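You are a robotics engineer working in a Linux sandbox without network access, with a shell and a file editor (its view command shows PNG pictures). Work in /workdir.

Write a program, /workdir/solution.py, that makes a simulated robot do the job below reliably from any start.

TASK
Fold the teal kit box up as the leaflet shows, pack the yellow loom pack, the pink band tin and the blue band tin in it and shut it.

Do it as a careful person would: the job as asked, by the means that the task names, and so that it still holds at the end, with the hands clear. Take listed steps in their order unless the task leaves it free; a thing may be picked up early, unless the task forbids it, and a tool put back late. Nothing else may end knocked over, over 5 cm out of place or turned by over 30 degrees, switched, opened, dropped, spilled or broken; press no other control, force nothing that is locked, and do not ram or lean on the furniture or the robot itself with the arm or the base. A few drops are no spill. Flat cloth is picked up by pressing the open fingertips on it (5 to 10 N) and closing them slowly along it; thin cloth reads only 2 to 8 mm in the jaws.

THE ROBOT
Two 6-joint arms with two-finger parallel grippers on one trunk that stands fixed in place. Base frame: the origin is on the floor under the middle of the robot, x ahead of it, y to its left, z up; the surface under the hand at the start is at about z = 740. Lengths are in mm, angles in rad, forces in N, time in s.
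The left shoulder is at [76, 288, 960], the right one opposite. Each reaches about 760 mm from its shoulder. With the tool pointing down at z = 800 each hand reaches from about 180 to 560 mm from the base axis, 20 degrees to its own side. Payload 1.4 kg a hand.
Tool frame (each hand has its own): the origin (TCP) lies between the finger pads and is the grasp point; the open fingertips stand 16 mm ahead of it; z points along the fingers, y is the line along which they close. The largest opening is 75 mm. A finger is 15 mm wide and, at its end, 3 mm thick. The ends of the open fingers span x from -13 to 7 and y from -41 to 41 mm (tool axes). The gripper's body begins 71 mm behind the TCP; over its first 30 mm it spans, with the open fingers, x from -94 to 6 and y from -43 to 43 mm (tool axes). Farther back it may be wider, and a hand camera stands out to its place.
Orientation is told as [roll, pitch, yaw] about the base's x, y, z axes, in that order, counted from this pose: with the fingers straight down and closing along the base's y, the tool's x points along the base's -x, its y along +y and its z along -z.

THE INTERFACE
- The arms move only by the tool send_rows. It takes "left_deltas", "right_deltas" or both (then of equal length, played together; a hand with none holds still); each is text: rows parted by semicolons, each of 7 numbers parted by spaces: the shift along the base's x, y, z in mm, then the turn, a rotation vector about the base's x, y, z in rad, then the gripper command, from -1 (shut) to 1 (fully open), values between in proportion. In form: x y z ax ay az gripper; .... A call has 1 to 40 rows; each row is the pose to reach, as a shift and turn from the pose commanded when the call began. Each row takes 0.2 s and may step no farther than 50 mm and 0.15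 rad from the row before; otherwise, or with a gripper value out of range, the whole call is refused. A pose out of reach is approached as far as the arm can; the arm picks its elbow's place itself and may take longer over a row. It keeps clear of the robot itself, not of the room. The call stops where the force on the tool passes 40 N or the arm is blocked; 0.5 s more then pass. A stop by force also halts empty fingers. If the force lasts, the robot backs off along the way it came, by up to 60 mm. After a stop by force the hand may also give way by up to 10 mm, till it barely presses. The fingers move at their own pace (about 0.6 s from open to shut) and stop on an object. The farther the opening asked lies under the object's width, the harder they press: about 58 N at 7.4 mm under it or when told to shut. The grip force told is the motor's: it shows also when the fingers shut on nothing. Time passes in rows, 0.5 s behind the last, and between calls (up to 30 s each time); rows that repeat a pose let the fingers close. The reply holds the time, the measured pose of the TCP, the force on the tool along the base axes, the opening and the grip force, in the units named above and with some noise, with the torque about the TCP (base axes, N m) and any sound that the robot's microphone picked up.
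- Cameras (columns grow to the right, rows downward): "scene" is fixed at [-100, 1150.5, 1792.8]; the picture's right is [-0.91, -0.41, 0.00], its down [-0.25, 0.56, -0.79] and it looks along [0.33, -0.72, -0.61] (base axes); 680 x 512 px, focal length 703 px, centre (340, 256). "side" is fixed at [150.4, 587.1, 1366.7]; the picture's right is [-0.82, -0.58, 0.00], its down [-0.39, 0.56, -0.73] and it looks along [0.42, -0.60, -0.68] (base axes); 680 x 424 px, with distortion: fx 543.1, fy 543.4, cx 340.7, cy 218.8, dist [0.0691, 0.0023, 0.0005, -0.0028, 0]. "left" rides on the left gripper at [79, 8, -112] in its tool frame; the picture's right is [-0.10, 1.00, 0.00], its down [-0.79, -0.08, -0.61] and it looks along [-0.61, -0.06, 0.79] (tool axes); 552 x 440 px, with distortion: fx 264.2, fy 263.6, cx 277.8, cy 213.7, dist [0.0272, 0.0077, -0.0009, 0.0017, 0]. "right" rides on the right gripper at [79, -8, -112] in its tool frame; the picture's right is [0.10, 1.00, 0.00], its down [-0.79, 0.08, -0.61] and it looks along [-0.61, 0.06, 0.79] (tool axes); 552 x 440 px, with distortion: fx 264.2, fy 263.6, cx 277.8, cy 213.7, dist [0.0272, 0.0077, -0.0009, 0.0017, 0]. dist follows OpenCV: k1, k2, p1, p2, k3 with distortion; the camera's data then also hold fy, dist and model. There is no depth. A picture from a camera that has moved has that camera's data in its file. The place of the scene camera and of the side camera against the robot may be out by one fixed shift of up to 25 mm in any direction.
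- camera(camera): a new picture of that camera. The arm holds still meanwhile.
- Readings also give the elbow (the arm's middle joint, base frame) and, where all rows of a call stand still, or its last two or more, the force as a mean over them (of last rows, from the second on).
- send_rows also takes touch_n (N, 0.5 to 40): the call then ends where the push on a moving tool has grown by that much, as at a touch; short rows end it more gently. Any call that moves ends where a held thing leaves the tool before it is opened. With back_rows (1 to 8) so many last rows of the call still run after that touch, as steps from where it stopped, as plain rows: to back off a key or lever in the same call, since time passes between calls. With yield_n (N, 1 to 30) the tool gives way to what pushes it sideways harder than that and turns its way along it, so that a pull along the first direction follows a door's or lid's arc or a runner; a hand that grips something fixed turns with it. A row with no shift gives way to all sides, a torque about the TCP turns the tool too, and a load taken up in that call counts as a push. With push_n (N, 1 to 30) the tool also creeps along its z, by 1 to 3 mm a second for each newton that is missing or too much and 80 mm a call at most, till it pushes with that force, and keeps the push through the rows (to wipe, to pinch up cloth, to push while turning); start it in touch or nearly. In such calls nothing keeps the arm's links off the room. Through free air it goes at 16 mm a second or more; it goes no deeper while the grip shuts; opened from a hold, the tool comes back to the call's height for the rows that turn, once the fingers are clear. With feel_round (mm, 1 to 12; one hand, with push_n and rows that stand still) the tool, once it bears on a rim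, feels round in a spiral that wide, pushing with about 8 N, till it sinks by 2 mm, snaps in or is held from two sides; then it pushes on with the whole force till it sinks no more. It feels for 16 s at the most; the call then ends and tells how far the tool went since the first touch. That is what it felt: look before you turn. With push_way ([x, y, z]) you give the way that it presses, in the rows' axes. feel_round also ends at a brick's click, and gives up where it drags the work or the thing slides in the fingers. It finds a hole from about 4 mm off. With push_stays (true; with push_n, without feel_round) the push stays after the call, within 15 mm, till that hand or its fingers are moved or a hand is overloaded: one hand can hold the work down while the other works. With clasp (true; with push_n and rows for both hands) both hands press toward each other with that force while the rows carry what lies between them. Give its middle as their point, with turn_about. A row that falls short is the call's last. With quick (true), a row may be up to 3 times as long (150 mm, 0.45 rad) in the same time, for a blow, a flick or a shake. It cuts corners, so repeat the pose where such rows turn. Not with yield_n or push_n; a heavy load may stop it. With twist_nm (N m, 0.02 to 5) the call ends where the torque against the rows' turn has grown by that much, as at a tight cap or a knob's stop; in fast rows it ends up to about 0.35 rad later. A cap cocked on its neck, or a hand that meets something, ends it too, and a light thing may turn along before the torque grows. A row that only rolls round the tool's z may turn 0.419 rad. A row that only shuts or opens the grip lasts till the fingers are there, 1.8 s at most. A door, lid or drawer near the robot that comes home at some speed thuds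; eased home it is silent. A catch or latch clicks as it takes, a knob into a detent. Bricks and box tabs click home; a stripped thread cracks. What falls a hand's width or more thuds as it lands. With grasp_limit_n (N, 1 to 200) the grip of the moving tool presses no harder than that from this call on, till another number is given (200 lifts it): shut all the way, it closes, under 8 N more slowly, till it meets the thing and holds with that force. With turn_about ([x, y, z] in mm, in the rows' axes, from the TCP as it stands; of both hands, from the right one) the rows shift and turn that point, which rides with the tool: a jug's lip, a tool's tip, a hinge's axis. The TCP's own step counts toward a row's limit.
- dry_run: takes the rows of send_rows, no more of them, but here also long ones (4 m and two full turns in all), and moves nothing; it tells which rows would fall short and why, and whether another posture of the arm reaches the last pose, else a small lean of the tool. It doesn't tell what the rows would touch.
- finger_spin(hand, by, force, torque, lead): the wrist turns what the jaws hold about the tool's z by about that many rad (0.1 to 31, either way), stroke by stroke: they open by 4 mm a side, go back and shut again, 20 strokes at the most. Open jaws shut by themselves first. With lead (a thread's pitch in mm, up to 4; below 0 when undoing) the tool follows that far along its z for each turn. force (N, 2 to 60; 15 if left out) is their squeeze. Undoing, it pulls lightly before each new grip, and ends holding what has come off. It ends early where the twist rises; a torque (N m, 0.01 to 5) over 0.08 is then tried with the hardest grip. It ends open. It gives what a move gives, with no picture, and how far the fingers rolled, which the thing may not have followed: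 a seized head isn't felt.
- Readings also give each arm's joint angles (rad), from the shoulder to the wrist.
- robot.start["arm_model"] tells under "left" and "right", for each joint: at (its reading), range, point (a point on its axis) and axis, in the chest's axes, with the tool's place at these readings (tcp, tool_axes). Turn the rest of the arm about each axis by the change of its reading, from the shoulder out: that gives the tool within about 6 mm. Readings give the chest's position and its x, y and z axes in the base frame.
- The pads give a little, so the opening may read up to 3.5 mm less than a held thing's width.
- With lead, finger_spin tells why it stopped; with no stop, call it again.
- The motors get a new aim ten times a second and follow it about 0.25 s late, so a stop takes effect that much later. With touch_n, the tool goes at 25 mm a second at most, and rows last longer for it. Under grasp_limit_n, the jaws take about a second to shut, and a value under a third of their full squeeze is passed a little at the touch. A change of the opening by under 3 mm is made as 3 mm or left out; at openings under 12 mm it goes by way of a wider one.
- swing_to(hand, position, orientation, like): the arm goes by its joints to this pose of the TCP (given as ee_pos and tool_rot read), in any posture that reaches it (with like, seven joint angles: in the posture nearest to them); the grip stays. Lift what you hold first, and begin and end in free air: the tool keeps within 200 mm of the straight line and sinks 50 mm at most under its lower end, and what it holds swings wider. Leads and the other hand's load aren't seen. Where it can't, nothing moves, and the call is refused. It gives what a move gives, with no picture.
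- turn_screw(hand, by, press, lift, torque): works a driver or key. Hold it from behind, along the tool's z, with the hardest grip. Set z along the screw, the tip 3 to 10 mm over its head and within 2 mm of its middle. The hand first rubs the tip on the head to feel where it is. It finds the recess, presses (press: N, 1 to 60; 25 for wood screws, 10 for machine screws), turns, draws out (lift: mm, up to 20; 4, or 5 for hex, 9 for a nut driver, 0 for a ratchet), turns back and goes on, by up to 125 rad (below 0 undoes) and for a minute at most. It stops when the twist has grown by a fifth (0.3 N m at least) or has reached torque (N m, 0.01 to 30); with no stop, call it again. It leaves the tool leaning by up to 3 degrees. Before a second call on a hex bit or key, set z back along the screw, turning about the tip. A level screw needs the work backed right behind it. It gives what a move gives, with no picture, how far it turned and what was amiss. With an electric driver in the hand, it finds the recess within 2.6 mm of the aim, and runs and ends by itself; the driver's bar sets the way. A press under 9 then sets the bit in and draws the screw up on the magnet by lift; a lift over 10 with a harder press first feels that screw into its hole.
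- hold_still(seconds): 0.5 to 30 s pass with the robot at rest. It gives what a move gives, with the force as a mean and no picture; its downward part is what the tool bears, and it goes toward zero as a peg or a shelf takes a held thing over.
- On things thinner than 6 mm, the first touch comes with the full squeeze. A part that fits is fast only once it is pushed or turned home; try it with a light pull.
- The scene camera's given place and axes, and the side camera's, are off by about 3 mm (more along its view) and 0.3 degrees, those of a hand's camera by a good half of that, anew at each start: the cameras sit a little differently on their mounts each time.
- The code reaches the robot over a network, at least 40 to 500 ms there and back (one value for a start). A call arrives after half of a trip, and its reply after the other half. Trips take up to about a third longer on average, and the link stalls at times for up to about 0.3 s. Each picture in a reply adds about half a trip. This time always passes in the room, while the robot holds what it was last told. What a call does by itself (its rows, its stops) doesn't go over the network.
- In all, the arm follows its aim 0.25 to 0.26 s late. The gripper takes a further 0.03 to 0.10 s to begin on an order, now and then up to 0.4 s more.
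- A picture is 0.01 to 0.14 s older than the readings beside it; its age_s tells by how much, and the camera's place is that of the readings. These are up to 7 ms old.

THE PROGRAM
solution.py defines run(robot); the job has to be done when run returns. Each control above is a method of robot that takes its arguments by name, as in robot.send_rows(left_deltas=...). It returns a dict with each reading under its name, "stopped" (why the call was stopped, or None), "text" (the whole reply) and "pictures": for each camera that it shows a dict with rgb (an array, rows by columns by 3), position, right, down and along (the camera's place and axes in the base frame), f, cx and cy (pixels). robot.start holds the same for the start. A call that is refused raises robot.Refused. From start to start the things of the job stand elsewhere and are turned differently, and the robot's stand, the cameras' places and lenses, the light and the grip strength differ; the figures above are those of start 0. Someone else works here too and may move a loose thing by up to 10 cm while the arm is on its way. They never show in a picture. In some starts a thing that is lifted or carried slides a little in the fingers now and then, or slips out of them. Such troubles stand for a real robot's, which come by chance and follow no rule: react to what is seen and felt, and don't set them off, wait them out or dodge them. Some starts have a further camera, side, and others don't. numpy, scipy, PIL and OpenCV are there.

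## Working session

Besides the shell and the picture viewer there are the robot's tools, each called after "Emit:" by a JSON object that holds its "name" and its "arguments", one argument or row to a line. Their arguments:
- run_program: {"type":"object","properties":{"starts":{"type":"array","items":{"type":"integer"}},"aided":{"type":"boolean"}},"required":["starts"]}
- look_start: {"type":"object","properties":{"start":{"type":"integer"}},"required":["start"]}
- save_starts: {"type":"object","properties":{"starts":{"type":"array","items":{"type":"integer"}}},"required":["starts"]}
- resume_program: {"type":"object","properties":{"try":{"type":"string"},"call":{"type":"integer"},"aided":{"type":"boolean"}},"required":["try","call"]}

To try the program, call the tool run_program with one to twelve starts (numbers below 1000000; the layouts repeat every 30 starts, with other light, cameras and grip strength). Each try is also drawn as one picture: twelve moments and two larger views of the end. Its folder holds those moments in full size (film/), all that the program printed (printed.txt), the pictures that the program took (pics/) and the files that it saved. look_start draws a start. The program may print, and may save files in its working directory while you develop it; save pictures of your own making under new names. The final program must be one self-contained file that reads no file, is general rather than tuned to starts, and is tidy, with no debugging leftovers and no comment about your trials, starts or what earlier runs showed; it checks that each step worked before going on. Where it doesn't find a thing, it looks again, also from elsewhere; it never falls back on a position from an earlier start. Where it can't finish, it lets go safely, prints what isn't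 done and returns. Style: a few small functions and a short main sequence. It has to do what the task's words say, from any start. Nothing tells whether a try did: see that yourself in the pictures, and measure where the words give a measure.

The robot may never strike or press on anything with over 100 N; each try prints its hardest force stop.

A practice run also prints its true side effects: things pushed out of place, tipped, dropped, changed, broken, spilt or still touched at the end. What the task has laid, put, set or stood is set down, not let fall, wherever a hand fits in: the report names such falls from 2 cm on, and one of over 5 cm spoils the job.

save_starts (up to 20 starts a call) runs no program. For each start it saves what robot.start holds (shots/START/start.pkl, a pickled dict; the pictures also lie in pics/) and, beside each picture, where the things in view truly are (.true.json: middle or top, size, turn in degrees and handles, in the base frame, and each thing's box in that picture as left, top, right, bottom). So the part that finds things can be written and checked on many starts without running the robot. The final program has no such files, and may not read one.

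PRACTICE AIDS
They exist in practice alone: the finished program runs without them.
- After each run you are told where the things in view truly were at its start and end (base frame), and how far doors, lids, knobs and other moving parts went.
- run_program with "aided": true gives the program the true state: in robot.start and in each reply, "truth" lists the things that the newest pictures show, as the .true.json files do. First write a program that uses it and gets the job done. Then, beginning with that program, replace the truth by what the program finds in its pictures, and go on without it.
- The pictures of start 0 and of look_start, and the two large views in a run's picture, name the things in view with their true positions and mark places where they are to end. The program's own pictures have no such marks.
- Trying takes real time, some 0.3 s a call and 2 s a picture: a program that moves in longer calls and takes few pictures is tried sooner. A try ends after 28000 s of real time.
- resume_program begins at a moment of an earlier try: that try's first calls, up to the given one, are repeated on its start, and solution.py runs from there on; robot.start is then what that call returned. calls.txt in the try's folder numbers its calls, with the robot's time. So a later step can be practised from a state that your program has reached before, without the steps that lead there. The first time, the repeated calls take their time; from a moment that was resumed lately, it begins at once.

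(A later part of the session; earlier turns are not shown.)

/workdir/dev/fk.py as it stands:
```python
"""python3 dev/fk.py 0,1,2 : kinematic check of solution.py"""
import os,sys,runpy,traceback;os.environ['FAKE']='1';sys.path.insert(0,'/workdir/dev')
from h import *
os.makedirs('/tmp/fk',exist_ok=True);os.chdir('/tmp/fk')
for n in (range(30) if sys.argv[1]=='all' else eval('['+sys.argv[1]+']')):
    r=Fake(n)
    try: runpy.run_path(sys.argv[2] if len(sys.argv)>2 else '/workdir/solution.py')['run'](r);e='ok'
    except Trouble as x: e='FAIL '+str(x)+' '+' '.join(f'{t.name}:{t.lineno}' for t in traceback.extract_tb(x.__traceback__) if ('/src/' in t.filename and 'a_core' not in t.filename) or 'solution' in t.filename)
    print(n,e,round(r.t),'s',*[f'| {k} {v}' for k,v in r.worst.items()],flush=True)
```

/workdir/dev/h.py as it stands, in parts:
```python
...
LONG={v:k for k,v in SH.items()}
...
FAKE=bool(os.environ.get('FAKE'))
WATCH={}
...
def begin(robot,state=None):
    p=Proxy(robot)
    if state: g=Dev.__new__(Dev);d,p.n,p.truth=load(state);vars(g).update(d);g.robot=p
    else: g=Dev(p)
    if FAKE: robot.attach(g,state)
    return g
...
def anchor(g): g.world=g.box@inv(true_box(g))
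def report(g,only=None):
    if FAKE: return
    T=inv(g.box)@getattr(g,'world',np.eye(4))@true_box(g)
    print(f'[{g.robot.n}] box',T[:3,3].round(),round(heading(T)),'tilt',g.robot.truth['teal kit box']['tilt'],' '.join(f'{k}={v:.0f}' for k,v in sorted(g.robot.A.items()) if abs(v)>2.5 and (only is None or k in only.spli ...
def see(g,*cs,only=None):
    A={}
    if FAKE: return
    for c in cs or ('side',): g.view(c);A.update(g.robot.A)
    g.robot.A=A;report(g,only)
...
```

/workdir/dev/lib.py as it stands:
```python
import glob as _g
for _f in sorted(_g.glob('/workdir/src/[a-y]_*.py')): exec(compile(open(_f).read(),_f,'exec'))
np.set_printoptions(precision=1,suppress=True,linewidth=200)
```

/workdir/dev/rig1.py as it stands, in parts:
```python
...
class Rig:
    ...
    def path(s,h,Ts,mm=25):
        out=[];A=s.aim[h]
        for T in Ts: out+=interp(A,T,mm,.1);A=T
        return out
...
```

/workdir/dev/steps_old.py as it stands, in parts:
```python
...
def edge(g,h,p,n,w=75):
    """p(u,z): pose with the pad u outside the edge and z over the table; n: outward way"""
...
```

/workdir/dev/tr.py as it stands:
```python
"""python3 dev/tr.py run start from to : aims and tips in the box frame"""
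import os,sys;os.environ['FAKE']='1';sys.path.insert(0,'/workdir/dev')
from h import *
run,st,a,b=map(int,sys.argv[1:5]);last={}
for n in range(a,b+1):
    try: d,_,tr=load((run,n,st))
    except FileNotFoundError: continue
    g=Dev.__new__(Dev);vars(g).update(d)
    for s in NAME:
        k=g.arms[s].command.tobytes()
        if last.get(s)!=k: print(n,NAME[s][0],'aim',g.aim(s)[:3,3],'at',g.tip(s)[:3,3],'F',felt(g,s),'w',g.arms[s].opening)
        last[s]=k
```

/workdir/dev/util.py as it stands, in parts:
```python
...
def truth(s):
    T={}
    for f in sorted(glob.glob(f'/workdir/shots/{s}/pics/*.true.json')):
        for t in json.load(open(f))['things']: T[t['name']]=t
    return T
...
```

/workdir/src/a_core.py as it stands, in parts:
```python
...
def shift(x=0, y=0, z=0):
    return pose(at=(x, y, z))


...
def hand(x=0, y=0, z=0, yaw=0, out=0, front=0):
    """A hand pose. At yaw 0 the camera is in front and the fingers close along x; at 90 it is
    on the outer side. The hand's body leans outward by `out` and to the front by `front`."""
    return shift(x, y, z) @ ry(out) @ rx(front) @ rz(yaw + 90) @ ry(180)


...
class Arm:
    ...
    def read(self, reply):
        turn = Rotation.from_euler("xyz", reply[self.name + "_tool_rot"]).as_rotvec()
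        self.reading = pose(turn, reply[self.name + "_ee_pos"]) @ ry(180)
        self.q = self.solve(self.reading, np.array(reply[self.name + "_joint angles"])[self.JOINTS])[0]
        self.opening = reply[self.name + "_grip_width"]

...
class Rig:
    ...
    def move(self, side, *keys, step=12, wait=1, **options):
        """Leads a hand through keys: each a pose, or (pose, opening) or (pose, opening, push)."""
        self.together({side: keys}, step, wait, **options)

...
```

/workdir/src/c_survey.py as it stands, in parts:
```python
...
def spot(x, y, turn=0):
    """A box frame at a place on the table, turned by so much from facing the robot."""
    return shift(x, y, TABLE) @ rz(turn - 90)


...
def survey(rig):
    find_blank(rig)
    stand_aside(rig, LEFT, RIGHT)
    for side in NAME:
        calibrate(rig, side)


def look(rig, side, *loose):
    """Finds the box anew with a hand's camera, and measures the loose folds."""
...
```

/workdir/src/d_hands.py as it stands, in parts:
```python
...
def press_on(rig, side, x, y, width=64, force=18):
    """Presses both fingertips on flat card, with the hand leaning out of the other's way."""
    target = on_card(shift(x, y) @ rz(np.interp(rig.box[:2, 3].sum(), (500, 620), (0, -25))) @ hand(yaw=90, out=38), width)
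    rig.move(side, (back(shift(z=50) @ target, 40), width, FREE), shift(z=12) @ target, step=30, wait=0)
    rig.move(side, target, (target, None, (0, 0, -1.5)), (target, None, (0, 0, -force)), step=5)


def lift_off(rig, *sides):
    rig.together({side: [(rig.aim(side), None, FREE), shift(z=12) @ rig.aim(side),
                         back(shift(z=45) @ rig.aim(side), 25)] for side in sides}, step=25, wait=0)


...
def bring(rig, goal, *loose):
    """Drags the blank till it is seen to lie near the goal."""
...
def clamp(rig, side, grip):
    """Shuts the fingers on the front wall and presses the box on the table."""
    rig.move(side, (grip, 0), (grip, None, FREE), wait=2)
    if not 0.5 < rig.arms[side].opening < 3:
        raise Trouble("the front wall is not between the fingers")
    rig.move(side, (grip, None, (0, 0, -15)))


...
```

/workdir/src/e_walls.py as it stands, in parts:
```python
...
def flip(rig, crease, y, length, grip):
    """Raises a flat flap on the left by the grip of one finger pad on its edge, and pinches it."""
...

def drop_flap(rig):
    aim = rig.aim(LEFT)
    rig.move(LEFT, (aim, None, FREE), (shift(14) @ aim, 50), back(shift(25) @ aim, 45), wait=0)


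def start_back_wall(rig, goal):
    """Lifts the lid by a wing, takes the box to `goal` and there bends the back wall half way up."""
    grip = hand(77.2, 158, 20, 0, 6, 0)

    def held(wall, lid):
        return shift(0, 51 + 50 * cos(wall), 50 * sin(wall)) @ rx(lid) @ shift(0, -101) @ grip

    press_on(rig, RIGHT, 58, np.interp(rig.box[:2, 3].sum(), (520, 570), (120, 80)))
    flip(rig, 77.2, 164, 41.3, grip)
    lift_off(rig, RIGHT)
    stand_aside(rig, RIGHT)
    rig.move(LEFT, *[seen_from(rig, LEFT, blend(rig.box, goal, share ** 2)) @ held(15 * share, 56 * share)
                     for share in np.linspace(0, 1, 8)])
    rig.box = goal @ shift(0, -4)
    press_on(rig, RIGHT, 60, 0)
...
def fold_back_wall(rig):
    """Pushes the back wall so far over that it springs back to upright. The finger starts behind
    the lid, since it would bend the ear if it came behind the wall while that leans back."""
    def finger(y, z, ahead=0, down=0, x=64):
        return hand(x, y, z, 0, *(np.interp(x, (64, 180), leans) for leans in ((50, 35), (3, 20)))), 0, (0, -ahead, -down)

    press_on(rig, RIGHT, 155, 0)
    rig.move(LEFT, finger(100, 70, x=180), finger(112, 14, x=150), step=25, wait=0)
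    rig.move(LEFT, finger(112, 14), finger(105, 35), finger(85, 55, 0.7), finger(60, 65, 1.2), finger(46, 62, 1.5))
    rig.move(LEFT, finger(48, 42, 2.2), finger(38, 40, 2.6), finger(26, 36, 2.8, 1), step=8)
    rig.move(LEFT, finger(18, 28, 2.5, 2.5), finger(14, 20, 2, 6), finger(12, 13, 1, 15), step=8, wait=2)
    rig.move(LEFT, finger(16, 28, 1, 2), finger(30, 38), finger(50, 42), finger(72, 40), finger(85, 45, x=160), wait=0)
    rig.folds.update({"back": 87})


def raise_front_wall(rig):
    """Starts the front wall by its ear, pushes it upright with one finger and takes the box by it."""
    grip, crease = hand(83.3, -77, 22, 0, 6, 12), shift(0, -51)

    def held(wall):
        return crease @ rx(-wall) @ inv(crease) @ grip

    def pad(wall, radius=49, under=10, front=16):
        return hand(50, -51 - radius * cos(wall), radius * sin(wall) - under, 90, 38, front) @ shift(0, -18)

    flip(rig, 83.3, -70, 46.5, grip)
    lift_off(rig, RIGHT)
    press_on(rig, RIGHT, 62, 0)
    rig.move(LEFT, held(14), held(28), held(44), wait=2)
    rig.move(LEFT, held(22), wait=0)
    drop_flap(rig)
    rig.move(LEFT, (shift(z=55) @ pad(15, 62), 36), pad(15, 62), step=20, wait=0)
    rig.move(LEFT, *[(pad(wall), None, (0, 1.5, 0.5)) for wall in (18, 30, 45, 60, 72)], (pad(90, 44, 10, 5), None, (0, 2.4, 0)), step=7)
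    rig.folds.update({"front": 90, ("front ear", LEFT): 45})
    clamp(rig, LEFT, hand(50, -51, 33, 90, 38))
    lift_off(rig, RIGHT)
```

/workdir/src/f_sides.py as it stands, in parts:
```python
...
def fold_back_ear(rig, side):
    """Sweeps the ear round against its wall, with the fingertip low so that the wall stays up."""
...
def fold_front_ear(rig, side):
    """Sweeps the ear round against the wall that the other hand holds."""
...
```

```bash
cd /workdir; cat dev/steps.py
```

```text
from rig1 import *
HN={-1:'left',1:'right'}
O=[0,0,0]
def rx(a): return mk(rv([np.radians(a),0,0]),[0,0,0])
def ry(a): return mk(rv([0,np.radians(a),0]),[0,0,0])
def rz(a): return mk(rv([0,0,np.radians(a)]),[0,0,0])
def park(s): return P(s*230,-20,170,s*30,10,s*15)
def lean(s,x,y,z,pitch=38,yaw=85): return P(x,y,z,s*yaw,pitch,0)
def grip(w): return w/37.5-1
def isfake(g): return getattr(type(g.robot),'fake',0)
def setup(g):
    g.play({HN[s]:g.path(HN[s],[P(s*260,0,190,s*20,0,0)],40) for s in HN})
    for s in HN:
        g.calibrate(HN[s],[P(s*40,40,130,0,10,0),P(s*90,20,100,s*60,25,0),P(s*60,-10,80,s*10,10,s*35)]);g.go(HN[s],park(s),mm=40)
def low(T,w=0): return -min((T[:3,:3]@[x,y,0])[2] for x in(-5,6) for y in(-3-w/2,3+w/2))
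def keys(g,h,K,mm=12,hold=1,**o):
    """K: list of (pose, width or None, force or None)"""
    Ts=[];W=[];F=[];A=g.aim[h];w=(g.g[h]+1)*37.5;f=g.F[h]
    for k in K:
        T,w2,f2=(list(k)+[None,None])[:3] if isinstance(k,tuple) else (k,None,None)
        w2=w if w2 is None else w2;f2=f if f2 is None else np.array(f2,float)
        n=max(len(interp(A,T,mm,.1)),int(abs(w2-w)/13)+1,int(np.linalg.norm(f2-f)/2.6)+1);d=lg(T[:3,:3]@A[:3,:3].T)
        for j in range(1,n+1):
            Ts.append(mk(rv(d*j/n)@A[:3,:3],A[:3,3]+(T[:3,3]-A[:3,3])*j/n));W.append(grip(w+(w2-w)*j/n));F.append(f+(f2-f)*j/n)
        A,w,f=T,w2,f2
    return g.play({h:Ts+[Ts[-1]]*hold},grips={h:W},forces={h:F},**o)
def will(g,skip='',**a):
    g.skip=skip.split()
    if isfake(g): g.__dict__.setdefault('S',{}).update(a)
def Q(x,y,z,yaw=0,lx=0,ly=0):
    """yaw 0: camera toward the front wall, yaw>0: toward +x; the hand's body leans toward +x by lx and +y by ly"""
    return mk(rv(np.radians([-ly,lx,0]))@P(0,0,0,yaw)[:3,:3],[x,y,z])
def chain(a,b,r):
    e=lambda t:np.array([np.cos(np.radians(t)),np.sin(np.radians(t))]);return np.array([85.7,.75])+50*e(a)+4.7*e(a+b/2)+r*e(a+b)
def hold2(g,s,x,y,w,yaw,lx,ly=0,f=20):
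    h=HN[s];c=lambda z:Q(x,y,z,s*yaw,s*lx,ly);z=1.5+low(c(0),w);will(g,'floor row riw rwt low liw lwt')
    keys(g,h,[(c(z+60)@sh(0,0,-30),w,O),c(z+10)],25,0);keys(g,h,[(c(z),None,[0,0,-3]),(c(z),None,[0,0,-f])],4);g.say(h,'hold')
def unhold(g,s):
    h=HN[s];will(g,'floor row riw rwt low liw lwt');keys(g,h,[(g.aim[h],None,O),g.shifted(h,[0,0,60])@sh(0,0,-40)],30,0)
def letgo(g,h,*then):
    A=g.aim[h];keys(g,h,[(A,None,O),(A,g.r[h+'_grip_width']+18),A,A@sh(0,0,-55),*then],20,0)
def front(g,s=-1,w=36,x=-10):
    h=HN[s];c=lambda y,z,r:sh(x,y,z)@rx(r)@lean(s,0,0,0,20,90)@sh(0,-s*w/2)
    keys(g,h,[(c(-112,70,15),w,O)],30,0);keys(g,h,[c(-108,6,18)],20,0)
    e=lambda t,o=13:c(-51-50*np.cos(np.radians(t))+o*.3,50*np.sin(np.radians(t))-o*.95,18)
    a=lambda t,r,l:c(-51-r*np.cos(np.radians(t)),r*np.sin(np.radians(t))+1,l)
    keys(g,h,[(e(24),None,[0,1,0]),(e(35),None,[0,1.5,0]),e(48),e(60),e(72),(a(90,38,15),None,[0,2,0])],7);g.say(h);g.see(h)
    keys(g,h,[(a(110,38,12),None,[0,2.5,-1]),(a(130,38,8),None,[0,2.5,-2.5])],7);g.say(h);g.see(h)
    keys(g,h,[(a(145,38,8),None,[0,2.5,-6])],7);g.say(h);g.see(h)
    keys(g,h,[(a(154,38,8),None,[0,2.5,-10])],7);g.say(h);g.see(h)
    keys(g,h,[(a(140,38,8),None,[0,1,-2]),(a(120,38,8),None,O),a(100,38,10),a(75,38,15),c(-66,80,15)],10);g.see(h,'scene')
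def ear(g,s,t,flat=True,wmin=6,ln=45):
    h=HN[s];n='lr'[s>0]+'fb'[t>0]+'e';will(g,n+' '+n[1]+'w')
    p=lambda x,y,w=0,z=22:(Q(s*x,t*(y+w/2),z,-s*90,s*ln,0),w)
    if flat: keys(g,h,[p(170,95,0,60),p(114,95),p(116,55),p(114,36),p(108,26)],12,0)
    else: keys(g,h,[p(150,26,45,50)],20,0)
    keys(g,h,[p(106,26,45),p(61,26,45)],10);g.see(h)
    keys(g,h,[p(61,51.5-wmin,wmin)],6,2);g.say(h,'ear');g.see(h)
    keys(g,h,[p(61,26,45),p(110,26,45),p(150,26,45,50)],12);g.see(h);will(g,**{n:88})
def roll(g,s,o,pitch=35):
    h=HN[s];A=g.aim[o];I=lambda x,z,r,w=0,f=0,fz=0,y=0:(sh(s*x,y,z)@ry(s*r)@P(0,0,0,0,pitch,0)@sh(0,-s*w/2),w,[-s*f,0,fz])
    J=lambda x,z,r,w=0,f=0,fz=0,y=0:(sh(s*x,y,z)@ry(s*r)@P(0,0,0,0,pitch,0)@sh(0,s*w/2),w,[-s*f,0,fz])
    will(g,'low lwt liw row rwt riw fw lfe rfe')
    keys(g,h,[I(215,60,35),I(205,8,45)],25,0)
    keys(g,o,[(A,None,O),sh(-s*85,0,6)@ry(-s*5)@sh(s*85)@A],8);g.see(h)
    keys(g,h,[I(178,7,45)],10,0)
    keys(g,o,[A,(A,None,[0,0,-15])],8);g.see(h)
    c=lambda a,b,r=30:chain(a,b,r)
    keys(g,h,[I(165,25,45),I(*c(30,18),45,0,.5,.5),I(*c(50,28),42,0,1),I(*c(70,35),35,0,1.3)],12);g.say(h);g.see(h)
    keys(g,h,[I(*c(88,45),30,20,1.5,-.5),I(*c(91,70),30,42,1,-1.5),I(53,50,30,42,.5,-2),I(55,35,20,36,0,-2),I(64,24,8,24,0,-1.5)],10);g.say(h);g.see(h)
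    keys(g,h,[J(87,22,-3,17,0,0),J(87,22,4,12,0,.5),J(86.5,22,12,0,0,.5)],6,2);g.say(h);g.see(h)
    keys(g,h,[J(84,22,0,0,0,-2)],6,2);g.say(h);g.see(h)
    letgo(g,o,Q(-s*200,-10,110,0,-s*15,-15))
    keys(g,h,[J(84,22,-15,0,0,-4)],6,2);g.say(h);g.see(h)
    keys(g,h,[J(92,22,-15,24,0,0),J(94,22,0,24)],6,2);g.say(h);g.see(h)
def slide(g,s,D):
    h=HN[s];keys(g,h,[(g.aim[h],None,O),sh(0,0,3)@g.aim[h],sh(0,0,3)@D@g.aim[h],D@g.aim[h],(D@g.aim[h],None,[0,0,-15])],10,2);g.say(h,'slide');g.see(h);g.rebase(g.B@D if isfake(g) else None)
def crease(g,s,c,u,n,R,name,wmin=0,depth=22,out=True):
    """c on the hinge, u toward the flap's edge, n the way it folds"""
    h=HN[s];c,u,n=map(np.array,(c,u,n));will(g,name)
    p=lambda a,b,w=0,back=0:(mk(R,c+a*u+(b-w/2)*n)@sh(0,0,-back),w)
    keys(g,h,[p(45,-30,0,50),p(28,-25),p(30,-4),p(28,15),p(23,25)],12,0);g.see(h)
    keys(g,h,[p(21,25,45),p(-depth,25,45)],10);g.see(h)
    keys(g,h,[p(-depth,wmin-.5,wmin)],6,2);g.say(h,name);g.see(h)
    if out: keys(g,h,[p(-depth,25,45),p(25,25,45),p(35,25,45,50)],12);g.see(h)
    return p
def wing(g,s,top=150,pitch=30,z=115):
    h=HN[s];n='lr'[s>0]+'lw';will(g,n)
    p=lambda a:sh(s*77.2,51,z)@rz(-s*a)@P(s*26,0,0,s*90,pitch,0)
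    keys(g,h,[(p(0)@sh(0,0,-70),45,O),p(0),(p(0),0)],20,2);g.say(h);g.see(h)
    keys(g,h,[p(a) for a in np.linspace(0,90,5)[1:]],12);g.say(h);g.see(h)
    keys(g,h,[p(a) for a in np.linspace(90,top,4)[1:]],12);g.say(h);g.see(h)
    keys(g,h,[p(a) for a in np.linspace(top,82,4)[1:]]+[(p(82),30),p(82)@sh(0,0,-60)],12);g.see(h);will(g,**{n:80})
def press(g,s,f=16):
    h=HN[s];p=lambda z:Q(s*83,0,z+1,s*90,s*38,0);will(g,'row rwt riw low lwt liw')
    keys(g,h,[(p(110),25,O),p(58)],20,0);keys(g,h,[(p(53),None,[0,0,-3]),(p(53),None,[0,0,-f])],4);g.say(h)
def unpress(g,s):
    h=HN[s];keys(g,h,[(g.aim[h],None,O),g.shifted(h,[0,0,25]),Q(s*180,-10,170,s*90,s*30,0)],20,0)
def grab(g,s,x=50,ln=38,f=15):
    h=HN[s];G=Q(s*x,-51,33,s*90,s*ln,0);will(g,'fw')
    keys(g,h,[(sh(0,0,40)@G@sh(0,0,-30),30,O),G@sh(0,0,-35),G,(G,0),G,(G,None,[0,0,-f])],20,1);g.say(h,'grab')
def vee(g,s,wmin=5):
    h=HN[s];n='lr'[s>0]+'lw';will(g,n+' l');R=Q(0,0,0,s*90,s*45,0)[:3,:3]
    p=lambda a,b,w=0,back=0:(mk(R,[s*(77.2+a),51-(b-w/2),105])@sh(0,0,-back),w)
    keys(g,h,[p(50,25,45,20),p(25,25,45),p(-22,25,45)],12);g.see(h)
    keys(g,h,[p(-22,wmin-.5,wmin)],6,2);g.say(h,n);g.see(h)
    keys(g,h,[p(-22,25,45),p(25,25,45),p(50,25,45,20)],12);g.see(h);will(g,**{n:90})
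def Lid(th): return sh(0,51,50.75)@rx(th)
def Tuck(th,ph): return Lid(th)@sh(0,0,99.6)@rx(ph)
def tuck(g,s,x=42,beta=90,alpha=50):
    h=HN[s];will(g,'tf');p=lambda th,ph:Tuck(th,ph)@Q(s*x,0,24,s*90,s*20,0)
    keys(g,h,[(sh(s*110,0,0)@p(0,28),70,O),p(0,28),(p(0,28),0)],20,2);g.say(h);g.see(h)
    keys(g,h,[p(-beta*t,28+(beta+alpha-28)*t) for t in np.linspace(0,1,8)[1:]],12);g.say(h);g.see('scene')
    keys(g,h,[p(-beta+(beta-45)*t,(beta+alpha)*(1-t)+72*t) for t in np.linspace(0,1,4)[1:]]+[(p(-45,72),30),p(-45,72)@sh(0,0,-50)],12);g.see('scene',h);will(g,tf=72,l=-45)
def pack(g,c,yaw,w,G,x,y,turn):
    h='right';will(g,'');A=inv(g.B)@sh(c[0],c[1],748)@rz(yaw)@sh(0,0,8)@G;B=sh(x,y,1.5+8)@rz(turn)@G;up=sh(0,0,90)
    keys(g,h,[(up@A,w+24,O),sh(0,0,25)@A],30,0);g.settle(h);keys(g,h,[A],8);g.say(h);keys(g,h,[(A,0)],hold=5,grasp_limit_n=10);g.say(h,g.r[h+'_finger_force'])
    keys(g,h,[up@A],20,3);print(g.r.get(h+'_mean force'));keys(g,h,[up@B,sh(0,0,45)@B],30);g.settle(h);keys(g,h,[sh(0,0,8)@B,(B,None,[0,0,-2])],8);g.say(h)
    keys(g,h,[(B,w+9,O),B,B,up@B],15,0,grasp_limit_n=200);g.off[h]=np.zeros(3);g.see(h)
def corner(g,s,th,w,lam=25,x=15,d=24):
    R=rx(lam)@Q(0,0,0,s*90,s*15,0)
    c=(Lid(th)@[s*x,1,99.6,1])[:3];t=c-d*rx(max(th,lam))[:3,2]
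    return (sh(*t)@sh(*(rx(lam)[:3,1]*-w/2))@R,w)
def shut(g,s):
    h=HN[s];will(g,'l tf');c=lambda *a,**k:corner(g,s,*a,**k)
    keys(g,h,[(sh(s*110,0,0)@c(-54,75)[0]@sh(0,0,-85),75,O),c(-54,75)[0]@sh(0,0,-85),c(-54,75)],25,0);g.see(h)
    keys(g,h,[c(t,75) for t in range(-40,21,10)],12);g.say(h);g.see('scene')
    keys(g,h,[c(t,75) for t in range(30,51,10)],12);g.say(h);g.see('scene')
    keys(g,h,[c(55,50),c(57,27)],8);g.say(h);g.see('scene')
    keys(g,h,[c(65,27),c(73,29)],8);g.say(h);g.see('scene')
    keys(g,h,[c(75,50),c(80,60,d=30),c(85,60,d=30)],8);g.say(h);g.see('scene')
    keys(g,h,[(c(90,60,d=30)[0],None,[0,0,-3])],8);g.say(h);g.see('scene')
    keys(g,h,[(c(90,60,d=30)[0],None,[0,0,-12])],8);g.say(h);g.see('scene')
    keys(g,h,[(g.aim[h],None,O),sh(0,0,30)@g.aim[h],sh(s*120,0,90)@g.aim[h]],15);g.see('scene')
def corner(g,s,th,w,lam=25,x=32,d=26,gap=0):
    R=rx(lam)@Q(0,0,0,s*90,s*22,0)
    c=(Lid(th)@[s*x,1,99.6,1])[:3];t=c-d*rx(max(th,lam))[:3,2]
    return (sh(*t)@sh(*(rx(lam)[:3,1]*(gap-w/2)))@R,w)
def shut(g,s):
    h=HN[s];will(g,'l tf');c=lambda *a,**k:corner(g,s,*a,**k);A=c(-44,75,d=15,gap=14)[0]
    keys(g,h,[(sh(s*70,0,0)@A@sh(0,0,-85),75,O),A@sh(0,0,-85),A],25,0);g.see(h)
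    keys(g,h,[c(t,75,d=12) for t in range(-40,1,10)],12);g.say(h);g.see('scene')
    letgo(g,HN[-s],Q(-s*200,-30,130,-s*60,-s*20,-10));g.see('scene')
    keys(g,h,[c(t,75,d=12+t*.55) for t in range(5,26,5)],12);g.say(h);g.see('scene')
    keys(g,h,[c(t,75) for t in range(30,51,10)],12);g.say(h);g.see('scene')
    keys(g,h,[c(55,50),c(57,27)],8);g.say(h);g.see('scene')
    keys(g,h,[c(65,27),c(73,29)],8);g.say(h);g.see('scene')
    keys(g,h,[c(75,50),c(80,60,d=30),c(85,60,d=30)],8);g.say(h);g.see('scene')
def shut(g,s,x=32):
    h=HN[s];will(g,'l tf');R=Q(0,0,0,s*90,s*22,0)
    def t(th,ph,w=32,lam=20,r=27): return (sh(*(Tuck(th,ph)@[s*x,1,r,1])[:3])@rx(lam)@sh(0,w/2+1.5)@R,w)
    def v(th,ph,r=25):
        a=(180-ph)/2;w=2*r*np.sin(np.radians(a))+3*np.cos(np.radians(a));return (Lid(th)@sh(s*x,0,99.6)@rx(-a)@sh(0,0,-r*np.cos(np.radians(a)))@R,w)
    A=t(-58,70)[0]
    keys(g,h,[(sh(s*70,0,0)@A@sh(0,0,-65),32,O),A@sh(0,0,-65),A],25,0);g.see(h)
    keys(g,h,[t(-44,72),t(-30,78),t(-15,83),t(0,88),t(10,95)],12);g.say(h);g.see('scene')
    keys(g,h,[t(18,105),t(23,120),t(25,135,26,18,30)],8);g.say(h);g.see('scene')
    keys(g,h,[v(25,170)],8,2);g.say(h);g.see('scene')
    letgo(g,HN[-s],Q(-s*200,-30,130,-s*60,-s*20,-10));g.see('scene')
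    keys(g,h,[v(35,170),v(48,150),v(58,125)],10);g.say(h);g.see('scene')
    keys(g,h,[v(66,115),v(74,105)],8);g.say(h);g.see('scene')
def grab(g,s,x=50,ln=38,f=15,z=33):
    h=HN[s];G=Q(s*x,-51,z,s*90,s*ln,0);will(g,'fw')
    keys(g,h,[(sh(0,0,40)@G@sh(0,0,-30),30,O),G@sh(0,0,-35),G,(G,0),G,(G,None,[0,0,-f])],20,1);g.say(h,'grab')
def shut2(g,s,x=32):
    h=HN[s];will(g,'l tf');A=g.aim[h]
    keys(g,h,[(A,g.r[h+'_grip_width']+14),A@sh(0,0,-35)],8);g.say(h);g.see('scene')
    p=lambda z:Q(s*10,-35,z,s*90,s*10,0)
    keys(g,h,[(p(110),0),p(75)],12);g.say(h);g.see('scene')
    keys(g,h,[(p(56),None,[0,0,-3])],6);g.say(h);g.see('scene')
    keys(g,h,[(p(53),None,[0,0,-12])],6);g.say(h);g.see('scene')
    keys(g,h,[(p(53),None,O),p(100),sh(s*120,0,0)@p(140)],15);g.see('scene')
    g.robot.hold_still(seconds=5);g.n+=1;g.see('scene')
def shut2(g,s,x=32):
    h=HN[s];will(g,'l tf');R=Q(0,0,0,s*90,s*22,0)
    def t(th,w,lam,r=75): return (sh(*(Lid(th)@[s*x,1,r,1])[:3])@rx(lam)@sh(0,-w/2)@R,w)
    keys(g,h,[t(74,48,15),t(76,54,12)],6);g.say(h);g.see('scene')
    keys(g,h,[t(84,54,12)],6);g.say(h);g.see('scene')
    keys(g,h,[(t(90,54,12)[0],None,[0,0,-3])],6);g.say(h);g.see('scene')
    keys(g,h,[(t(90,54,12)[0],None,[0,0,-10])],6);g.say(h);g.see('scene')
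    keys(g,h,[(t(90,54,12)[0],None,O),sh(0,0,20)@g.aim[h],sh(s*100,0,90)@g.aim[h]],12);g.see('scene')
    g.robot.hold_still(seconds=5);g.n+=1;g.see('scene')
def shut1(g,s,x=32):
    h=HN[s];will(g,'l tf');R=Q(0,0,0,s*90,s*22,0)
    def v(th,ph,r=25):
        a=(180-ph)/2;w=2*r*np.sin(np.radians(a))+3*np.cos(np.radians(a));return (Lid(th)@sh(s*x,0,99.6)@rx(-a)@sh(0,0,-r*np.cos(np.radians(a)))@R,w)
    keys(g,h,[v(28,108)],8,2);g.say(h);g.see('scene')
    letgo(g,HN[-s],Q(-s*200,-30,130,-s*60,-s*20,-10));g.see('scene')
    keys(g,h,[v(38,110),v(48,112),v(58,112)],10);g.say(h);g.see('scene')
    keys(g,h,[v(66,112),v(74,105)],8);g.say(h);g.see('scene')
def shut1(g,s,x=32):
    h=HN[s];will(g,'l tf');R=Q(0,0,0,s*90,s*22,0)
    def v(th,ph,r=27,r2=None):
        a=(180-ph)/2;w=2*r*np.sin(np.radians(a))+3*np.cos(np.radians(a));return (Lid(th)@sh(s*x,0,99.6)@rx(-a)@sh(0,0,-(r2 or r)*np.cos(np.radians(a)))@R,w)
    keys(g,h,[v(22,88,r2=32),v(26,100,r2=32),v(28,128,r2=30)],8,2);g.say(h);g.see('scene')
    letgo(g,HN[-s],Q(-s*200,-30,130,-s*60,-s*20,-10));g.see('scene')
    keys(g,h,[v(38,128),v(48,128),v(58,128)],10);g.say(h);g.see('scene')
    keys(g,h,[v(66,125),v(71,120)],8);g.say(h);g.see('scene')
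def shut2(g,s,x=32):
    h=HN[s];will(g,'l tf');R=Q(0,0,0,s*90,s*22,0)
    def t(th,w,lam,r=73): return (sh(*(Lid(th)@[s*x,1,r,1])[:3])@rx(lam)@sh(0,-w/2)@R,w)
    keys(g,h,[t(73,48,15),t(76,54,12)],6);g.say(h);g.see('scene')
    keys(g,h,[t(84,54,12)],6);g.say(h);g.see('scene')
    keys(g,h,[(t(90,54,12)[0],None,[0,0,-3])],6);g.say(h);g.see('scene')
    keys(g,h,[(t(90,54,12)[0],None,[0,0,-10])],6);g.say(h);g.see('scene')
    keys(g,h,[(t(90,54,12)[0],None,O),t(80,54,12),t(60,54,12),sh(0,0,40)@t(60,54,12)[0],sh(s*100,0,60)@t(60,54,12)[0]],12);g.see('scene')
    g.robot.hold_still(seconds=5);g.n+=1;g.see('scene')
def shut1(g,s,x=32):
    h=HN[s];will(g,'l tf');R=Q(0,0,0,s*90,s*22,0)
    def v(th,ph,r=25,r2=None,lam=18):
        a=(180-ph)/2;w=2*r*np.sin(np.radians(a))+3*np.cos(np.radians(a));T=Lid(th)@sh(s*x,0,99.6)@rx(-a)@sh(0,0,-(r2 or r)*np.cos(np.radians(a)));return (T@rx(max(0,lam-th+a))@R,w)
    keys(g,h,[v(32,130,r2=27)],8,2);g.say(h);g.see('scene')
    letgo(g,HN[-s],Q(-s*200,-30,130,-s*60,-s*20,-10));g.see('scene')
    keys(g,h,[v(40,130),v(48,130),v(58,130)],10);g.say(h);g.see('scene')
    keys(g,h,[v(66,125),v(71,120)],8);g.say(h);g.see('scene')
```

```bash
cd /workdir; python3 dev/tr.py 84 14 120 156 | cut -c1-120; cat runs/084_start14/printed.txt | cut -c1-170 | head -40
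```

```text
121 l aim [ 68.4 172.9  71.4] at [ 67.2 171.2  69.9] F [-0.1  1.4 -0.5] w 0.9
121 r aim [256.1 -49.4 170. ] at [257.1 -49.9 170.6] F [-0.1  0.2 -0.3] w 63.7
124 r aim [60.   0.  16.2] at [59.9 -0.8 17. ] F [-0.3  0.2 -0.3] w 63.7
126 r aim [60.   0.   4.2] at [62.7 -2.1  2.2] F [ -0.3   0.  -14.3] w 63.7
128 l aim [ 77.2  70.7 108.2] at [ 78.   72.  108.1] F [ 0.  -4.8  1.8] w 0.9
131 l aim [ 77.2 119.4  83.8] at [ 80.2 117.4  81.8] F [-0.4 -0.   0.2] w 1.2
134 l aim [106.9  89.4 117. ] at [107.8  89.5 116.3] F [ 0.1 -0.2  0.5] w 50.1
136 r aim [74.9 -3.8 68.9] at [74.6 -5.5 68.4] F [ 0.1 -0.1  0.2] w 63.7
138 r aim [155.    0.   16.2] at [155.3  -1.6  16.9] F [-0.2  0.  -0.5] w 63.7
140 r aim [155.    0.    4.2] at [156.8  -4.3   2. ] F [ -0.3   0.1 -16.3] w 63.7
142 l aim [150. 112.  14.] at [149.7 113.1  15. ] F [ 0.  -0.2 -0.2] w 0.0
145 l aim [64. 46. 62.] at [62.9 46.6 61.8] F [ 0.6 -1.6  0.4] w 0.0
148 l aim [64. 26. 36.] at [61.4 17.  34.9] F [ 0.8 -1.5 -0.3] w 0.0
151 l aim [64. 12. 13.] at [64.4 24.1 15.5] F [  0.2  -2.2 -15.6] w 0.0
154 l aim [160.  85.  45.] at [158.9  83.7  44.1] F [ 0.3 -0.2  0.6] w 0.0
[87] box [-1.  1.  0.] 0 tilt 0 
[121] start_back_wall:59 l aim [ 68.4 172.9  71.4] at [ 67.2 171.2  69.9] F [-0.1  1.4 -0.5] w 0.9
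[122] box [15. 57.  1.] 2 tilt 1 bw=9 l=44 llw=84
[128] start_back_wall:63 l aim [ 77.2  70.7 108.2] at [ 78.   72.  108.1] F [ 0.  -4.8  1.8] w 0.9
[129] box [ 3. -2.  0.] 2 tilt 0 bw=78 l=-22 llw=83
[131] start_back_wall:64 l aim [ 77.2 119.4  83.8] at [ 80.2 117.4  81.8] F [-0.4 -0.   0.2] w 1.2
[132] box [ 3. -2.  0.] 2 tilt 0 bw=36 l=5 llw=84
[142] fold_back_wall:77 l aim [150. 112.  14.] at [149.7 113.1  15. ] F [ 0.  -0.2 -0.2] w 0.0
[143] box [ 2. -2.  0.] 2 tilt 0 llw=45
[145] fold_back_wall:78 l aim [64. 46. 62.] at [62.9 46.6 61.8] F [ 0.6 -1.6  0.4] w 0.0
[146] box [ 2. -2.  8.] 2 tilt 4 bw=97 llw=45
[148] fold_back_wall:79 l aim [64. 26. 36.] at [61.4 17.  34.9] F [ 0.8 -1.5 -0.3] w 0.0
[149] box [ 2. -2.  0.] 2 tilt 0 bw=138 llw=45
[151] fold_back_wall:80 l aim [64. 12. 13.] at [64.4 24.1 15.5] F [  0.2  -2.2 -15.6] w 0.0
[152] box [ 2. -2.  0.] 2 tilt 0 bw=150 lbe=-20 llw=45 rbe=-20
[154] fold_back_wall:81 l aim [160.  85.  45.] at [158.9  83.7  44.1] F [ 0.3 -0.2  0.6] w 0.0
[155] box [ 2. -2.  0.] 2 tilt 0 lbe=-8 llw=45 rbe=-8
locate 280 {}
[158] box [ 1. -4.  0.] 0 tilt 0 lbe=-8 llw=45 rbe=-8
Traceback (most recent call last):
  File "solution.py", line 14, in run
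    raise_front_wall(g);see(g,'scene')
    ~~~~~~~~~~~~~~~~^^^
  File "/workdir/src/e_walls.py", line 95, in raise_front_wall
    flip(rig, 83.3, -70, 46.5)
    ~~~~^^^^^^^^^^^^^^^^^^^^^^
  File "/workdir/src/e_walls.py", line 33, in flip
    raise Trouble("a flap did not come off the table")
lib.Trouble: a flap did not come off the table
```

```bash
cd /workdir; python3 - <<'E'
s=open('src/e_walls.py').read()
s=s.replace('''    drop_flap(rig)
    lift_off(rig, RIGHT)
    rig.folds.update({"back": 37, ("wing", LEFT): 43})
''','''    drop_flap(rig)
    rig.folds.update({"back": 37, ("wing", LEFT): 43})


def start_front_wall(rig):
    """Bends the front wall by its ear, far enough for a finger to get behind its edge."""
    grip, crease = hand(83.3, -77, 22, 0, 6, 12), shift(0, -51)

    def held(wall):
        return crease @ rx(-wall) @ inv(crease) @ grip

    rig.move(LEFT, hand(125, 20, 110, 0, 6, 6), step=30, wait=0)
    flip(rig, 83.3, -70, 46.5, grip)
    rig.move(LEFT, held(14), held(28), held(46), wait=2)
    rig.move(LEFT, held(22), wait=0)
    drop_flap(rig)
    lift_off(rig, RIGHT)
    rig.folds.update({"front": 19, ("front ear", LEFT): 45})
''')
s=s.replace("finger(18, 28, 2.5, 2.5), finger(14, 20, 2, 6), finger(12, 13, 1, 15)","finger(18, 28, 2.8, 2.5), finger(14, 20, 3.8, 6), finger(12, 13, 5, 17)")
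a=s.index('def raise_front_wall')
s=s[:a]+'''def raise_front_wall(rig):
    """Pushes the front wall upright with one finger and takes the box by it."""
    def pad(wall, radius=49, under=10, front=16):
        return hand(50, -51 - radius * cos(wall), radius * sin(wall) - under, 90, 38, front) @ shift(0, -18)

    press_on(rig, RIGHT, 62, 0)
    rig.move(LEFT, (shift(z=55) @ pad(15, 62), 36), pad(15, 62), step=20, wait=0)
    rig.move(LEFT, *[(pad(wall), None, (0, 1.5, 0.5)) for wall in (18, 30, 45, 60, 72)], (pad(90, 44, 10, 5), None, (0, 2.4, 0)), step=7)
    rig.folds["front"] = 90
    clamp(rig, LEFT, hand(50, -51, 33, 90, 38))
    lift_off(rig, RIGHT)
'''
s=s.replace('''finger(85, 45, x=160), wait=0)
''','''finger(85, 45, x=160), wait=0)
    lift_off(rig, RIGHT)
''')
open('src/e_walls.py','w').write(s)
E
cat >> dev/h.py <<'E'
def loc(g,s,*loose):
    n=look(g,s,*[LONG[k] for k in loose])
    if not FAKE: print('locate',n,{k:round(g.folds[LONG[k]]) for k in loose});report(g)
def ymin(g):
    return np.clip(max(t['centre'][1] for k,t in g.robot.truth.items() if k.endswith(('tin','pack')) and not k.startswith('goal'))+272,80,240)
E
cat > solution.py <<'E'
import sys;sys.path.insert(0,'/workdir/dev')
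from h import *
WATCH.update(start_front_wall='scene',fold_back_wall='scene',raise_front_wall='scene')
def run(robot):
    g=begin(robot);survey(g);anchor(g)
    x,y=g.box[:2,3];bring(g,spot(max(min(x-8,330),x-85),np.clip(y+20,0,max(ymin(g),180)),9));report(g)
    y=ymin(g);start_back_wall(g,spot(max(392,x-31),y,3+(y-60)*.04));start_front_wall(g);fold_back_wall(g);loc(g,LEFT)
    raise_front_wall(g);see(g,'scene')
E
HIT=1 python3 dev/fk.py 2,0,5,21
```

```text
2 ok 196 s | fold_back_wall:88l  l/llw/palm:-2
0 ok 196 s | fold_back_wall:88l  l/llw/palm:-2
5 ok 195 s | fold_back_wall:88l  l/llw/palm:-2
21 ok 195 s | fold_back_wall:88l  l/llw/palm:-2
```

Emit:
{"name": "run_program", "arguments": {
  "starts": [2],
  "aided": true
}}

```text
start 2: the program ran to its end; ended at 262 s after 198 calls; force stops 0; side effects: kit box front is still touched; picture: runs/086_start2/film.png
truly, at the start (base frame, mm): teal kit box middle [277.0, 108.0, 741.0], turned -106.0 degrees; yellow loom pack middle [504.0, -254.0, 758.0], turned -99.0 degrees; teal kit box inside top [281.0, 107.0, 742.0], turned -106.0 degrees; pink band tin middle [356.0, -231.0, 757.0], turned -99.0 degrees; blue band tin middle [430.0, -243.0, 757.0], turned -99.0 degrees; teal kit box back wall middle [350.0, 87.0, 741.0], turned to -0.0 degrees (shut 90.0, open 0.0); party goods board middle [430.0, -243.0, 744.0], turned -99.0 degrees; teal kit box right back ear middle [319.0, -13.0, 741.0], turned to 0.0 degrees (shut 90.0, open 0.0); teal kit box lid middle [422.0, 66.0, 741.0], turned to -0.0 degrees (shut 90.0, open 0.0); teal kit box right outer wall middle [246.0, 2.0, 741.0], turned to -0.0 degrees (shut 90.0, open 0.0); teal kit box left back ear middle [378.0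, 189.0, 741.0], turned to 0.0 degrees (shut 90.0, open 0.0); teal kit box right lid wing middle [397.0, -26.0, 741.0], turned to 0.0 degrees (shut 90.0, open 0.0); teal kit box front wall middle [204.0, 130.0, 741.0], turned to 0.0 degrees (shut 90.0, open 0.0); teal kit box left outer wall middle [308.0, 215.0, 741.0], turned to -0.0 degrees (shut 90.0, open 0.0); teal kit box right wall top middle [239.0, -24.0, 741.0], turned to -0.0 degrees (shut 90.0, open 0.0); teal kit box left lid wing middle [450.0, 158.0, 741.0], turned to 0.0 degrees (shut 90.0, open 0.0)
truly, at the end (base frame, mm): teal kit box middle [394.0, 89.0, 741.0], turned -87.0 degrees; yellow loom pack middle [504.0, -254.0, 758.0], turned -99.0 degrees; teal kit box inside top [398.0, 90.0, 742.0], turned -87.0 degrees; pink band tin middle [356.0, -231.0, 757.0], turned -99.0 degrees; blue band tin middle [430.0, -243.0, 757.0], turned -99.0 degrees; teal kit box left front ear middle [350.0, 188.0, 765.0], turned to 37.7 degrees (shut 90.0, open 0.0); teal kit box front wall middle [343.0, 86.0, 766.0], turned to 88.3 degrees (shut 90.0, open 0.0); teal kit box right lid wing middle [458.0, -3.0, 842.0], turned to -0.8 degrees (shut 90.0, open 0.0); teal kit box right front ear middle [349.0, -19.0, 764.0], turned to -1.0 degrees (shut 90.0, open 0.0); teal kit box right outer wall middle [401.0, -21.0, 741.0], turned to 0.1 degrees (shut 90.0, open 0.0); teal kit box right back ear middle [459.0, -12.0, 764.0], turned to -15.3 degrees (shut 90.0, open 0.0); teal kit box left outer wall middle [388.0, 200.0, 741.0], turned to 0.7 degrees (shut 90.0, open 0.0); teal kit box right wall top middle [402.0, -49.0, 741.0], turned to -0.4 degrees (shut 90.0, open 0.0); teal kit box left wall top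 middle [386.0, 227.0, 742.0], turned to 0.0 degrees (shut 90.0, open 0.0); teal kit box right inner wall middle [404.0, -75.0, 741.0], turned to 0.4 degrees (shut 90.0, open 0.0); teal kit box lid middle [452.0, 93.0, 841.0], turned to 0.5 degrees (shut 90.0, open 0.0)
truly, parts that move: teal kit box back wall turns from 90 (shut) to 0 (open) degrees: -0 at the start, -0 to 156.3 on the way, 85.7 at the end; teal kit box right back ear turns from 90 (shut) to 0 (open) degrees: 0 at the start, -32.1 to 0.1 on the way, -15.3 at the end; teal kit box lid turns from 90 (shut) to 0 (open) degrees: -0 at the start, -23.3 to 44.4 on the way, 0.5 at the end; teal kit box right outer wall turns from 90 (shut) to 0 (open) degrees: -0 at the start, -0 to 2.1 on the way, 0.1 at the end; teal kit box left back ear turns from 90 (shut) to 0 (open) degrees: 0 at the start, -32.1 to 0 on the way, -15.1 at the end; teal kit box right lid wing turns from 90 (shut) to 0 (open) degrees: 0 at the start, -0.8 to 0.1 on the way, -0.8 at the end; teal kit box front wall turns from 90 (shut) to 0 (open) degrees: 0 at the start, 0 to 88.3 on the way, 88.3 at the end; teal kit box left outer wall turns from 90 (shut) to 0 (open) degrees: -0 at the start, -0 to 1 on the way, 0.7 at the end
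[76] box [-3.  0.  0.] -1 tilt 0 
[122] start_front_wall:71 l aim [125.  20. 110.] at [125.5  20.6 110.3] F [-0.1  0.1 -0.2] w 50.2
[123] box [ 2. -5.  0.] 2 tilt 0 bw=34 llw=46
[149] start_front_wall:73 l aim [ 83.3 -53.2  34. ] at [ 80.5 -53.1  30.2] F [1.1 0.3 1.5] w 1.1
[150] box [ 4. -4.  0.] 2 tilt 0 bw=32 fw=46 lfe=85
[152] start_front_wall:74 l aim [ 83.3 -66.9  30.1] at [ 79.9 -64.5  29. ] F [ 1.1 -0.   0.7] w 1.1
[153] box [ 4. -4.  0.] 2 tilt 0 bw=32 fw=22 lfe=83
[163] fold_back_wall:87 l aim [150. 112.  14.] at [149.9 111.2  15.6] F [-0.2 -0.2 -0.5] w 0.0
[164] box [ 4. -4.  0.] 2 tilt 0 llw=43
[166] fold_back_wall:88 l aim [64. 46. 62.] at [64.7 49.8 62.7] F [-0.  -2.3 -0.1] w 0.0
[167] box [ 4. -4.  6.] 2 tilt 3 bw=91 l=-4 llw=46
[169] fold_back_wall:89 l aim [64. 26. 36.] at [63.2 16.6 34.8] F [-0.  -1.5 -0.9] w 0.0
[170] box [ 4. -4.  0.] 2 tilt 0 bw=138 lfe=47 llw=46
[172] fold_back_wall:90 l aim [64. 12. 13.] at [64.2  5.6 17.8] F [ -2.1  -3.8 -19.2] w 0.0
[173] box [ 4. -4.  0.] 2 tilt 0 bw=155 lbe=-28 lfe=30 llw=39 rbe=-28
[175] fold_back_wall:91 l aim [160.  85.  45.] at [159.7  83.2  43.7] F [0.1 0.4 0.2] w 0.0
[176] box [ 4. -5.  0.] 2 tilt 0 bw=88 lbe=-15 llw=35 rbe=-15
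locate 286 {}
[181] box [-4.  2.  0.] 0 tilt 0 lbe=-15 lfe=37 llw=35 rbe=-15
[187] raise_front_wall:102 l aim [ 53.1 -93.6  10. ] at [ 53.3 -93.4  11.2] F [-1.7  1.1 -3.6] w 35.7
[188] box [-4.  2.  0.] 0 tilt 0 bw=86 fw=17 lfe=37 rbe=-15
[190] raise_front_wall:103 l aim [ 51.  -33.1  35.2] at [ 49.1 -32.8  37.8] F [-0.6  3.1 -2.3] w 36.0
[191] box [-4.  3.  0.] 0 tilt 0 bw=86 fw=87 lfe=38 rbe=-15 rfe=-8
[198] box [-2.  5.  0.] -2 tilt 0 fw=88 lfe=38 rbe=-15
```

```bash
cd /workdir; ls runs/086_start2 | grep st19; cat > solution.py <<'E'
import sys;sys.path.insert(0,'/workdir/dev')
from h import *
WATCH.update(fold_back_ear='scene',fold_front_ear='scene')
def run(robot):
    g=begin(robot,(86,198,2))
    fold_back_ear(g,RIGHT);fold_front_ear(g,RIGHT);see(g,RIGHT)
E
HIT=1 python3 dev/fk.py 2
```

```text
st19.pkl
st190.pkl
st191.pkl
st193.pkl
st195.pkl
st197.pkl
st198.pkl
2 ok 23 s | fold_back_ear:10r  r/tf/palm:4 | fold_back_ear:11r  r/rfe/palm:3
```

Emit:
{"name": "resume_program", "arguments": {
  "try": "086_start2",
  "call": 198,
  "aided": true
}}

```text
start 2: the program ran to its end; ended at 289 s after 19 calls; force stops 0; side effects: kit box front is still touched; picture: runs/087_start2/film.png
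truly, at the start (base frame, mm): teal kit box middle [277.0, 108.0, 741.0], turned -106.0 degrees; yellow loom pack middle [504.0, -254.0, 758.0], turned -99.0 degrees; teal kit box inside top [281.0, 107.0, 742.0], turned -106.0 degrees; pink band tin middle [356.0, -231.0, 757.0], turned -99.0 degrees; blue band tin middle [430.0, -243.0, 757.0], turned -99.0 degrees; teal kit box back wall middle [350.0, 87.0, 741.0], turned to -0.0 degrees (shut 90.0, open 0.0); party goods board middle [430.0, -243.0, 744.0], turned -99.0 degrees; teal kit box right back ear middle [319.0, -13.0, 741.0], turned to 0.0 degrees (shut 90.0, open 0.0); teal kit box lid middle [422.0, 66.0, 741.0], turned to -0.0 degrees (shut 90.0, open 0.0); teal kit box right outer wall middle [246.0, 2.0, 741.0], turned to -0.0 degrees (shut 90.0, open 0.0); teal kit box left back ear middle [378.0, 189.0, 741.0], turned to 0.0 degrees (shut 90.0, open 0.0); teal kit box right lid wing middle [397.0, -26.0, 741.0], turned to 0.0 degrees (shut 90.0, open 0.0); teal kit box front wall middle [204.0, 130.0, 741.0], turned to 0.0 degrees (shut 90.0, open 0.0); teal kit box left outer wall middle [308.0, 215.0, 741.0], turned to -0.0 degrees (shut 90.0, open 0.0); teal kit box right wall top middle [239.0, -24.0, 741.0], turned to -0.0 degrees (shut 90.0, open 0.0); teal kit box left lid wing middle [450.0, 158.0, 741.0], turned to 0.0 degrees (shut 90.0, open 0.0)
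truly, at the end (base frame, mm): teal kit box middle [395.0, 90.0, 741.0], turned -86.0 degrees; yellow loom pack middle [504.0, -254.0, 758.0], turned -99.0 degrees; teal kit box inside top [399.0, 90.0, 742.0], turned -86.0 degrees; pink band tin middle [356.0, -231.0, 757.0], turned -99.0 degrees; blue band tin middle [430.0, -243.0, 757.0], turned -99.0 degrees; teal kit box left front ear middle [350.0, 188.0, 765.0], turned to 37.7 degrees (shut 90.0, open 0.0); teal kit box front wall middle [343.0, 86.0, 766.0], turned to 88.3 degrees (shut 90.0, open 0.0); teal kit box right front ear middle [370.0, 6.0, 765.0], turned to 93.9 degrees (shut 90.0, open 0.0); teal kit box right back ear middle [434.0, 7.0, 768.0], turned to 85.0 degrees (shut 90.0, open 0.0); teal kit box left outer wall middle [388.0, 200.0, 741.0], turned to 0.7 degrees (shut 90.0, open 0.0); teal kit box right outer wall middle [402.0, -21.0, 741.0], turned to 0.0 degrees (shut 90.0, open 0.0); teal kit box right lid wing middle [470.0, -2.0, 841.0], turned to -0.9 degrees (shut 90.0, open 0.0); teal kit box right wall top middle [403.0, -48.0, 741.0], turned to -0.2 degrees (shut 90.0, open 0.0); teal kit box left wall top middle [386.0, 228.0, 742.0], turned to 0.0 degrees (shut 90.0, open 0.0); teal kit box right inner wall middle [405.0, -75.0, 741.0], turned to 0.5 degrees (shut 90.0, open 0.0); teal kit box back wall middle [450.0, 93.0, 766.0], turned to 79.5 degrees (shut 90.0, open 0.0)
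truly, parts that move: teal kit box back wall turns from 90 (shut) to 0 (open) degrees: -0 at the start, -0 to 156.3 on the way, 79.5 at the end; teal kit box right back ear turns from 90 (shut) to 0 (open) degrees: 0 at the start, -32.1 to 157.9 on the way, 85 at the end; teal kit box lid turns from 90 (shut) to 0 (open) degrees: -0 at the start, -23.3 to 44.4 on the way, 0.3 at the end; teal kit box right outer wall turns from 90 (shut) to 0 (open) degrees: -0 at the start, -0 to 2.1 on the way, 0 at the end; teal kit box left back ear turns from 90 (shut) to 0 (open) degrees: 0 at the start, -32.1 to 0 on the way, -15.1 at the end; teal kit box right lid wing turns from 90 (shut) to 0 (open) degrees: 0 at the start, -0.9 to 0.1 on the way, -0.9 at the end; teal kit box front wall turns from 90 (shut) to 0 (open) degrees: 0 at the start, 0 to 88.4 on the way, 88.3 at the end; teal kit box left outer wall turns from 90 (shut) to 0 (open) degrees: -0 at the start, -0 to 1 on the way, 0.7 at the end
[200] fold_back_ear:10 r aim [114. 100.  14.] at [115.1 100.8  15.9] F [-0.9  0.5 -0.8] w 0.0
[201] box [-2.  6.  0.] -2 tilt 0 bw=79 fw=88 lbe=-15 lfe=38 rbe=-15
[203] fold_back_ear:11 r aim [47. 38.  9.] at [46.6 40.3 13.5] F [-1.7  2.8 -2.4] w 0.0
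[204] box [-3.  6.  0.] -1 tilt 0 bw=80 fw=88 lfe=38 rbe=158
[206] fold_back_ear:12 r aim [65.  0. 65.] at [65.9 -1.5 63.6] F [-0.2  0.3 -0.2] w 0.0
[207] box [-3.  6.  0.] -1 tilt 0 bw=80 fw=88 lfe=38 rbe=85
[209] fold_front_ear:21 r aim [112. -95.  22.] at [111.6 -94.5  21.4] F [ 0.6 -0.3  0.7] w 0.0
[210] box [-3.  6.  0.] -1 tilt 0 bw=80 fw=88 lbe=-15 lfe=38 llw=35
[212] fold_front_ear:22 r aim [ 42. -35.  22.] at [ 46.8 -29.3  22.4] F [-1.6 -1.7 -1.2] w 0.0
[213] box [-3.  6.  0.] -1 tilt 0 bw=80 fw=88 lbe=-15 lfe=38 rbe=85 rfe=172
[215] fold_front_ear:23 r aim [ 70. -15.  75.] at [ 70.6 -17.1  72.5] F [0.1 0.2 0.9] w 0.0
[216] box [-3.  6.  0.] -1 tilt 0 bw=80 fw=88 lfe=38 rbe=85 rfe=94
[217] box [-3.  6.  0.] -1 tilt 0 bw=80 fw=88 lfe=38 rbe=85 rfe=94
```

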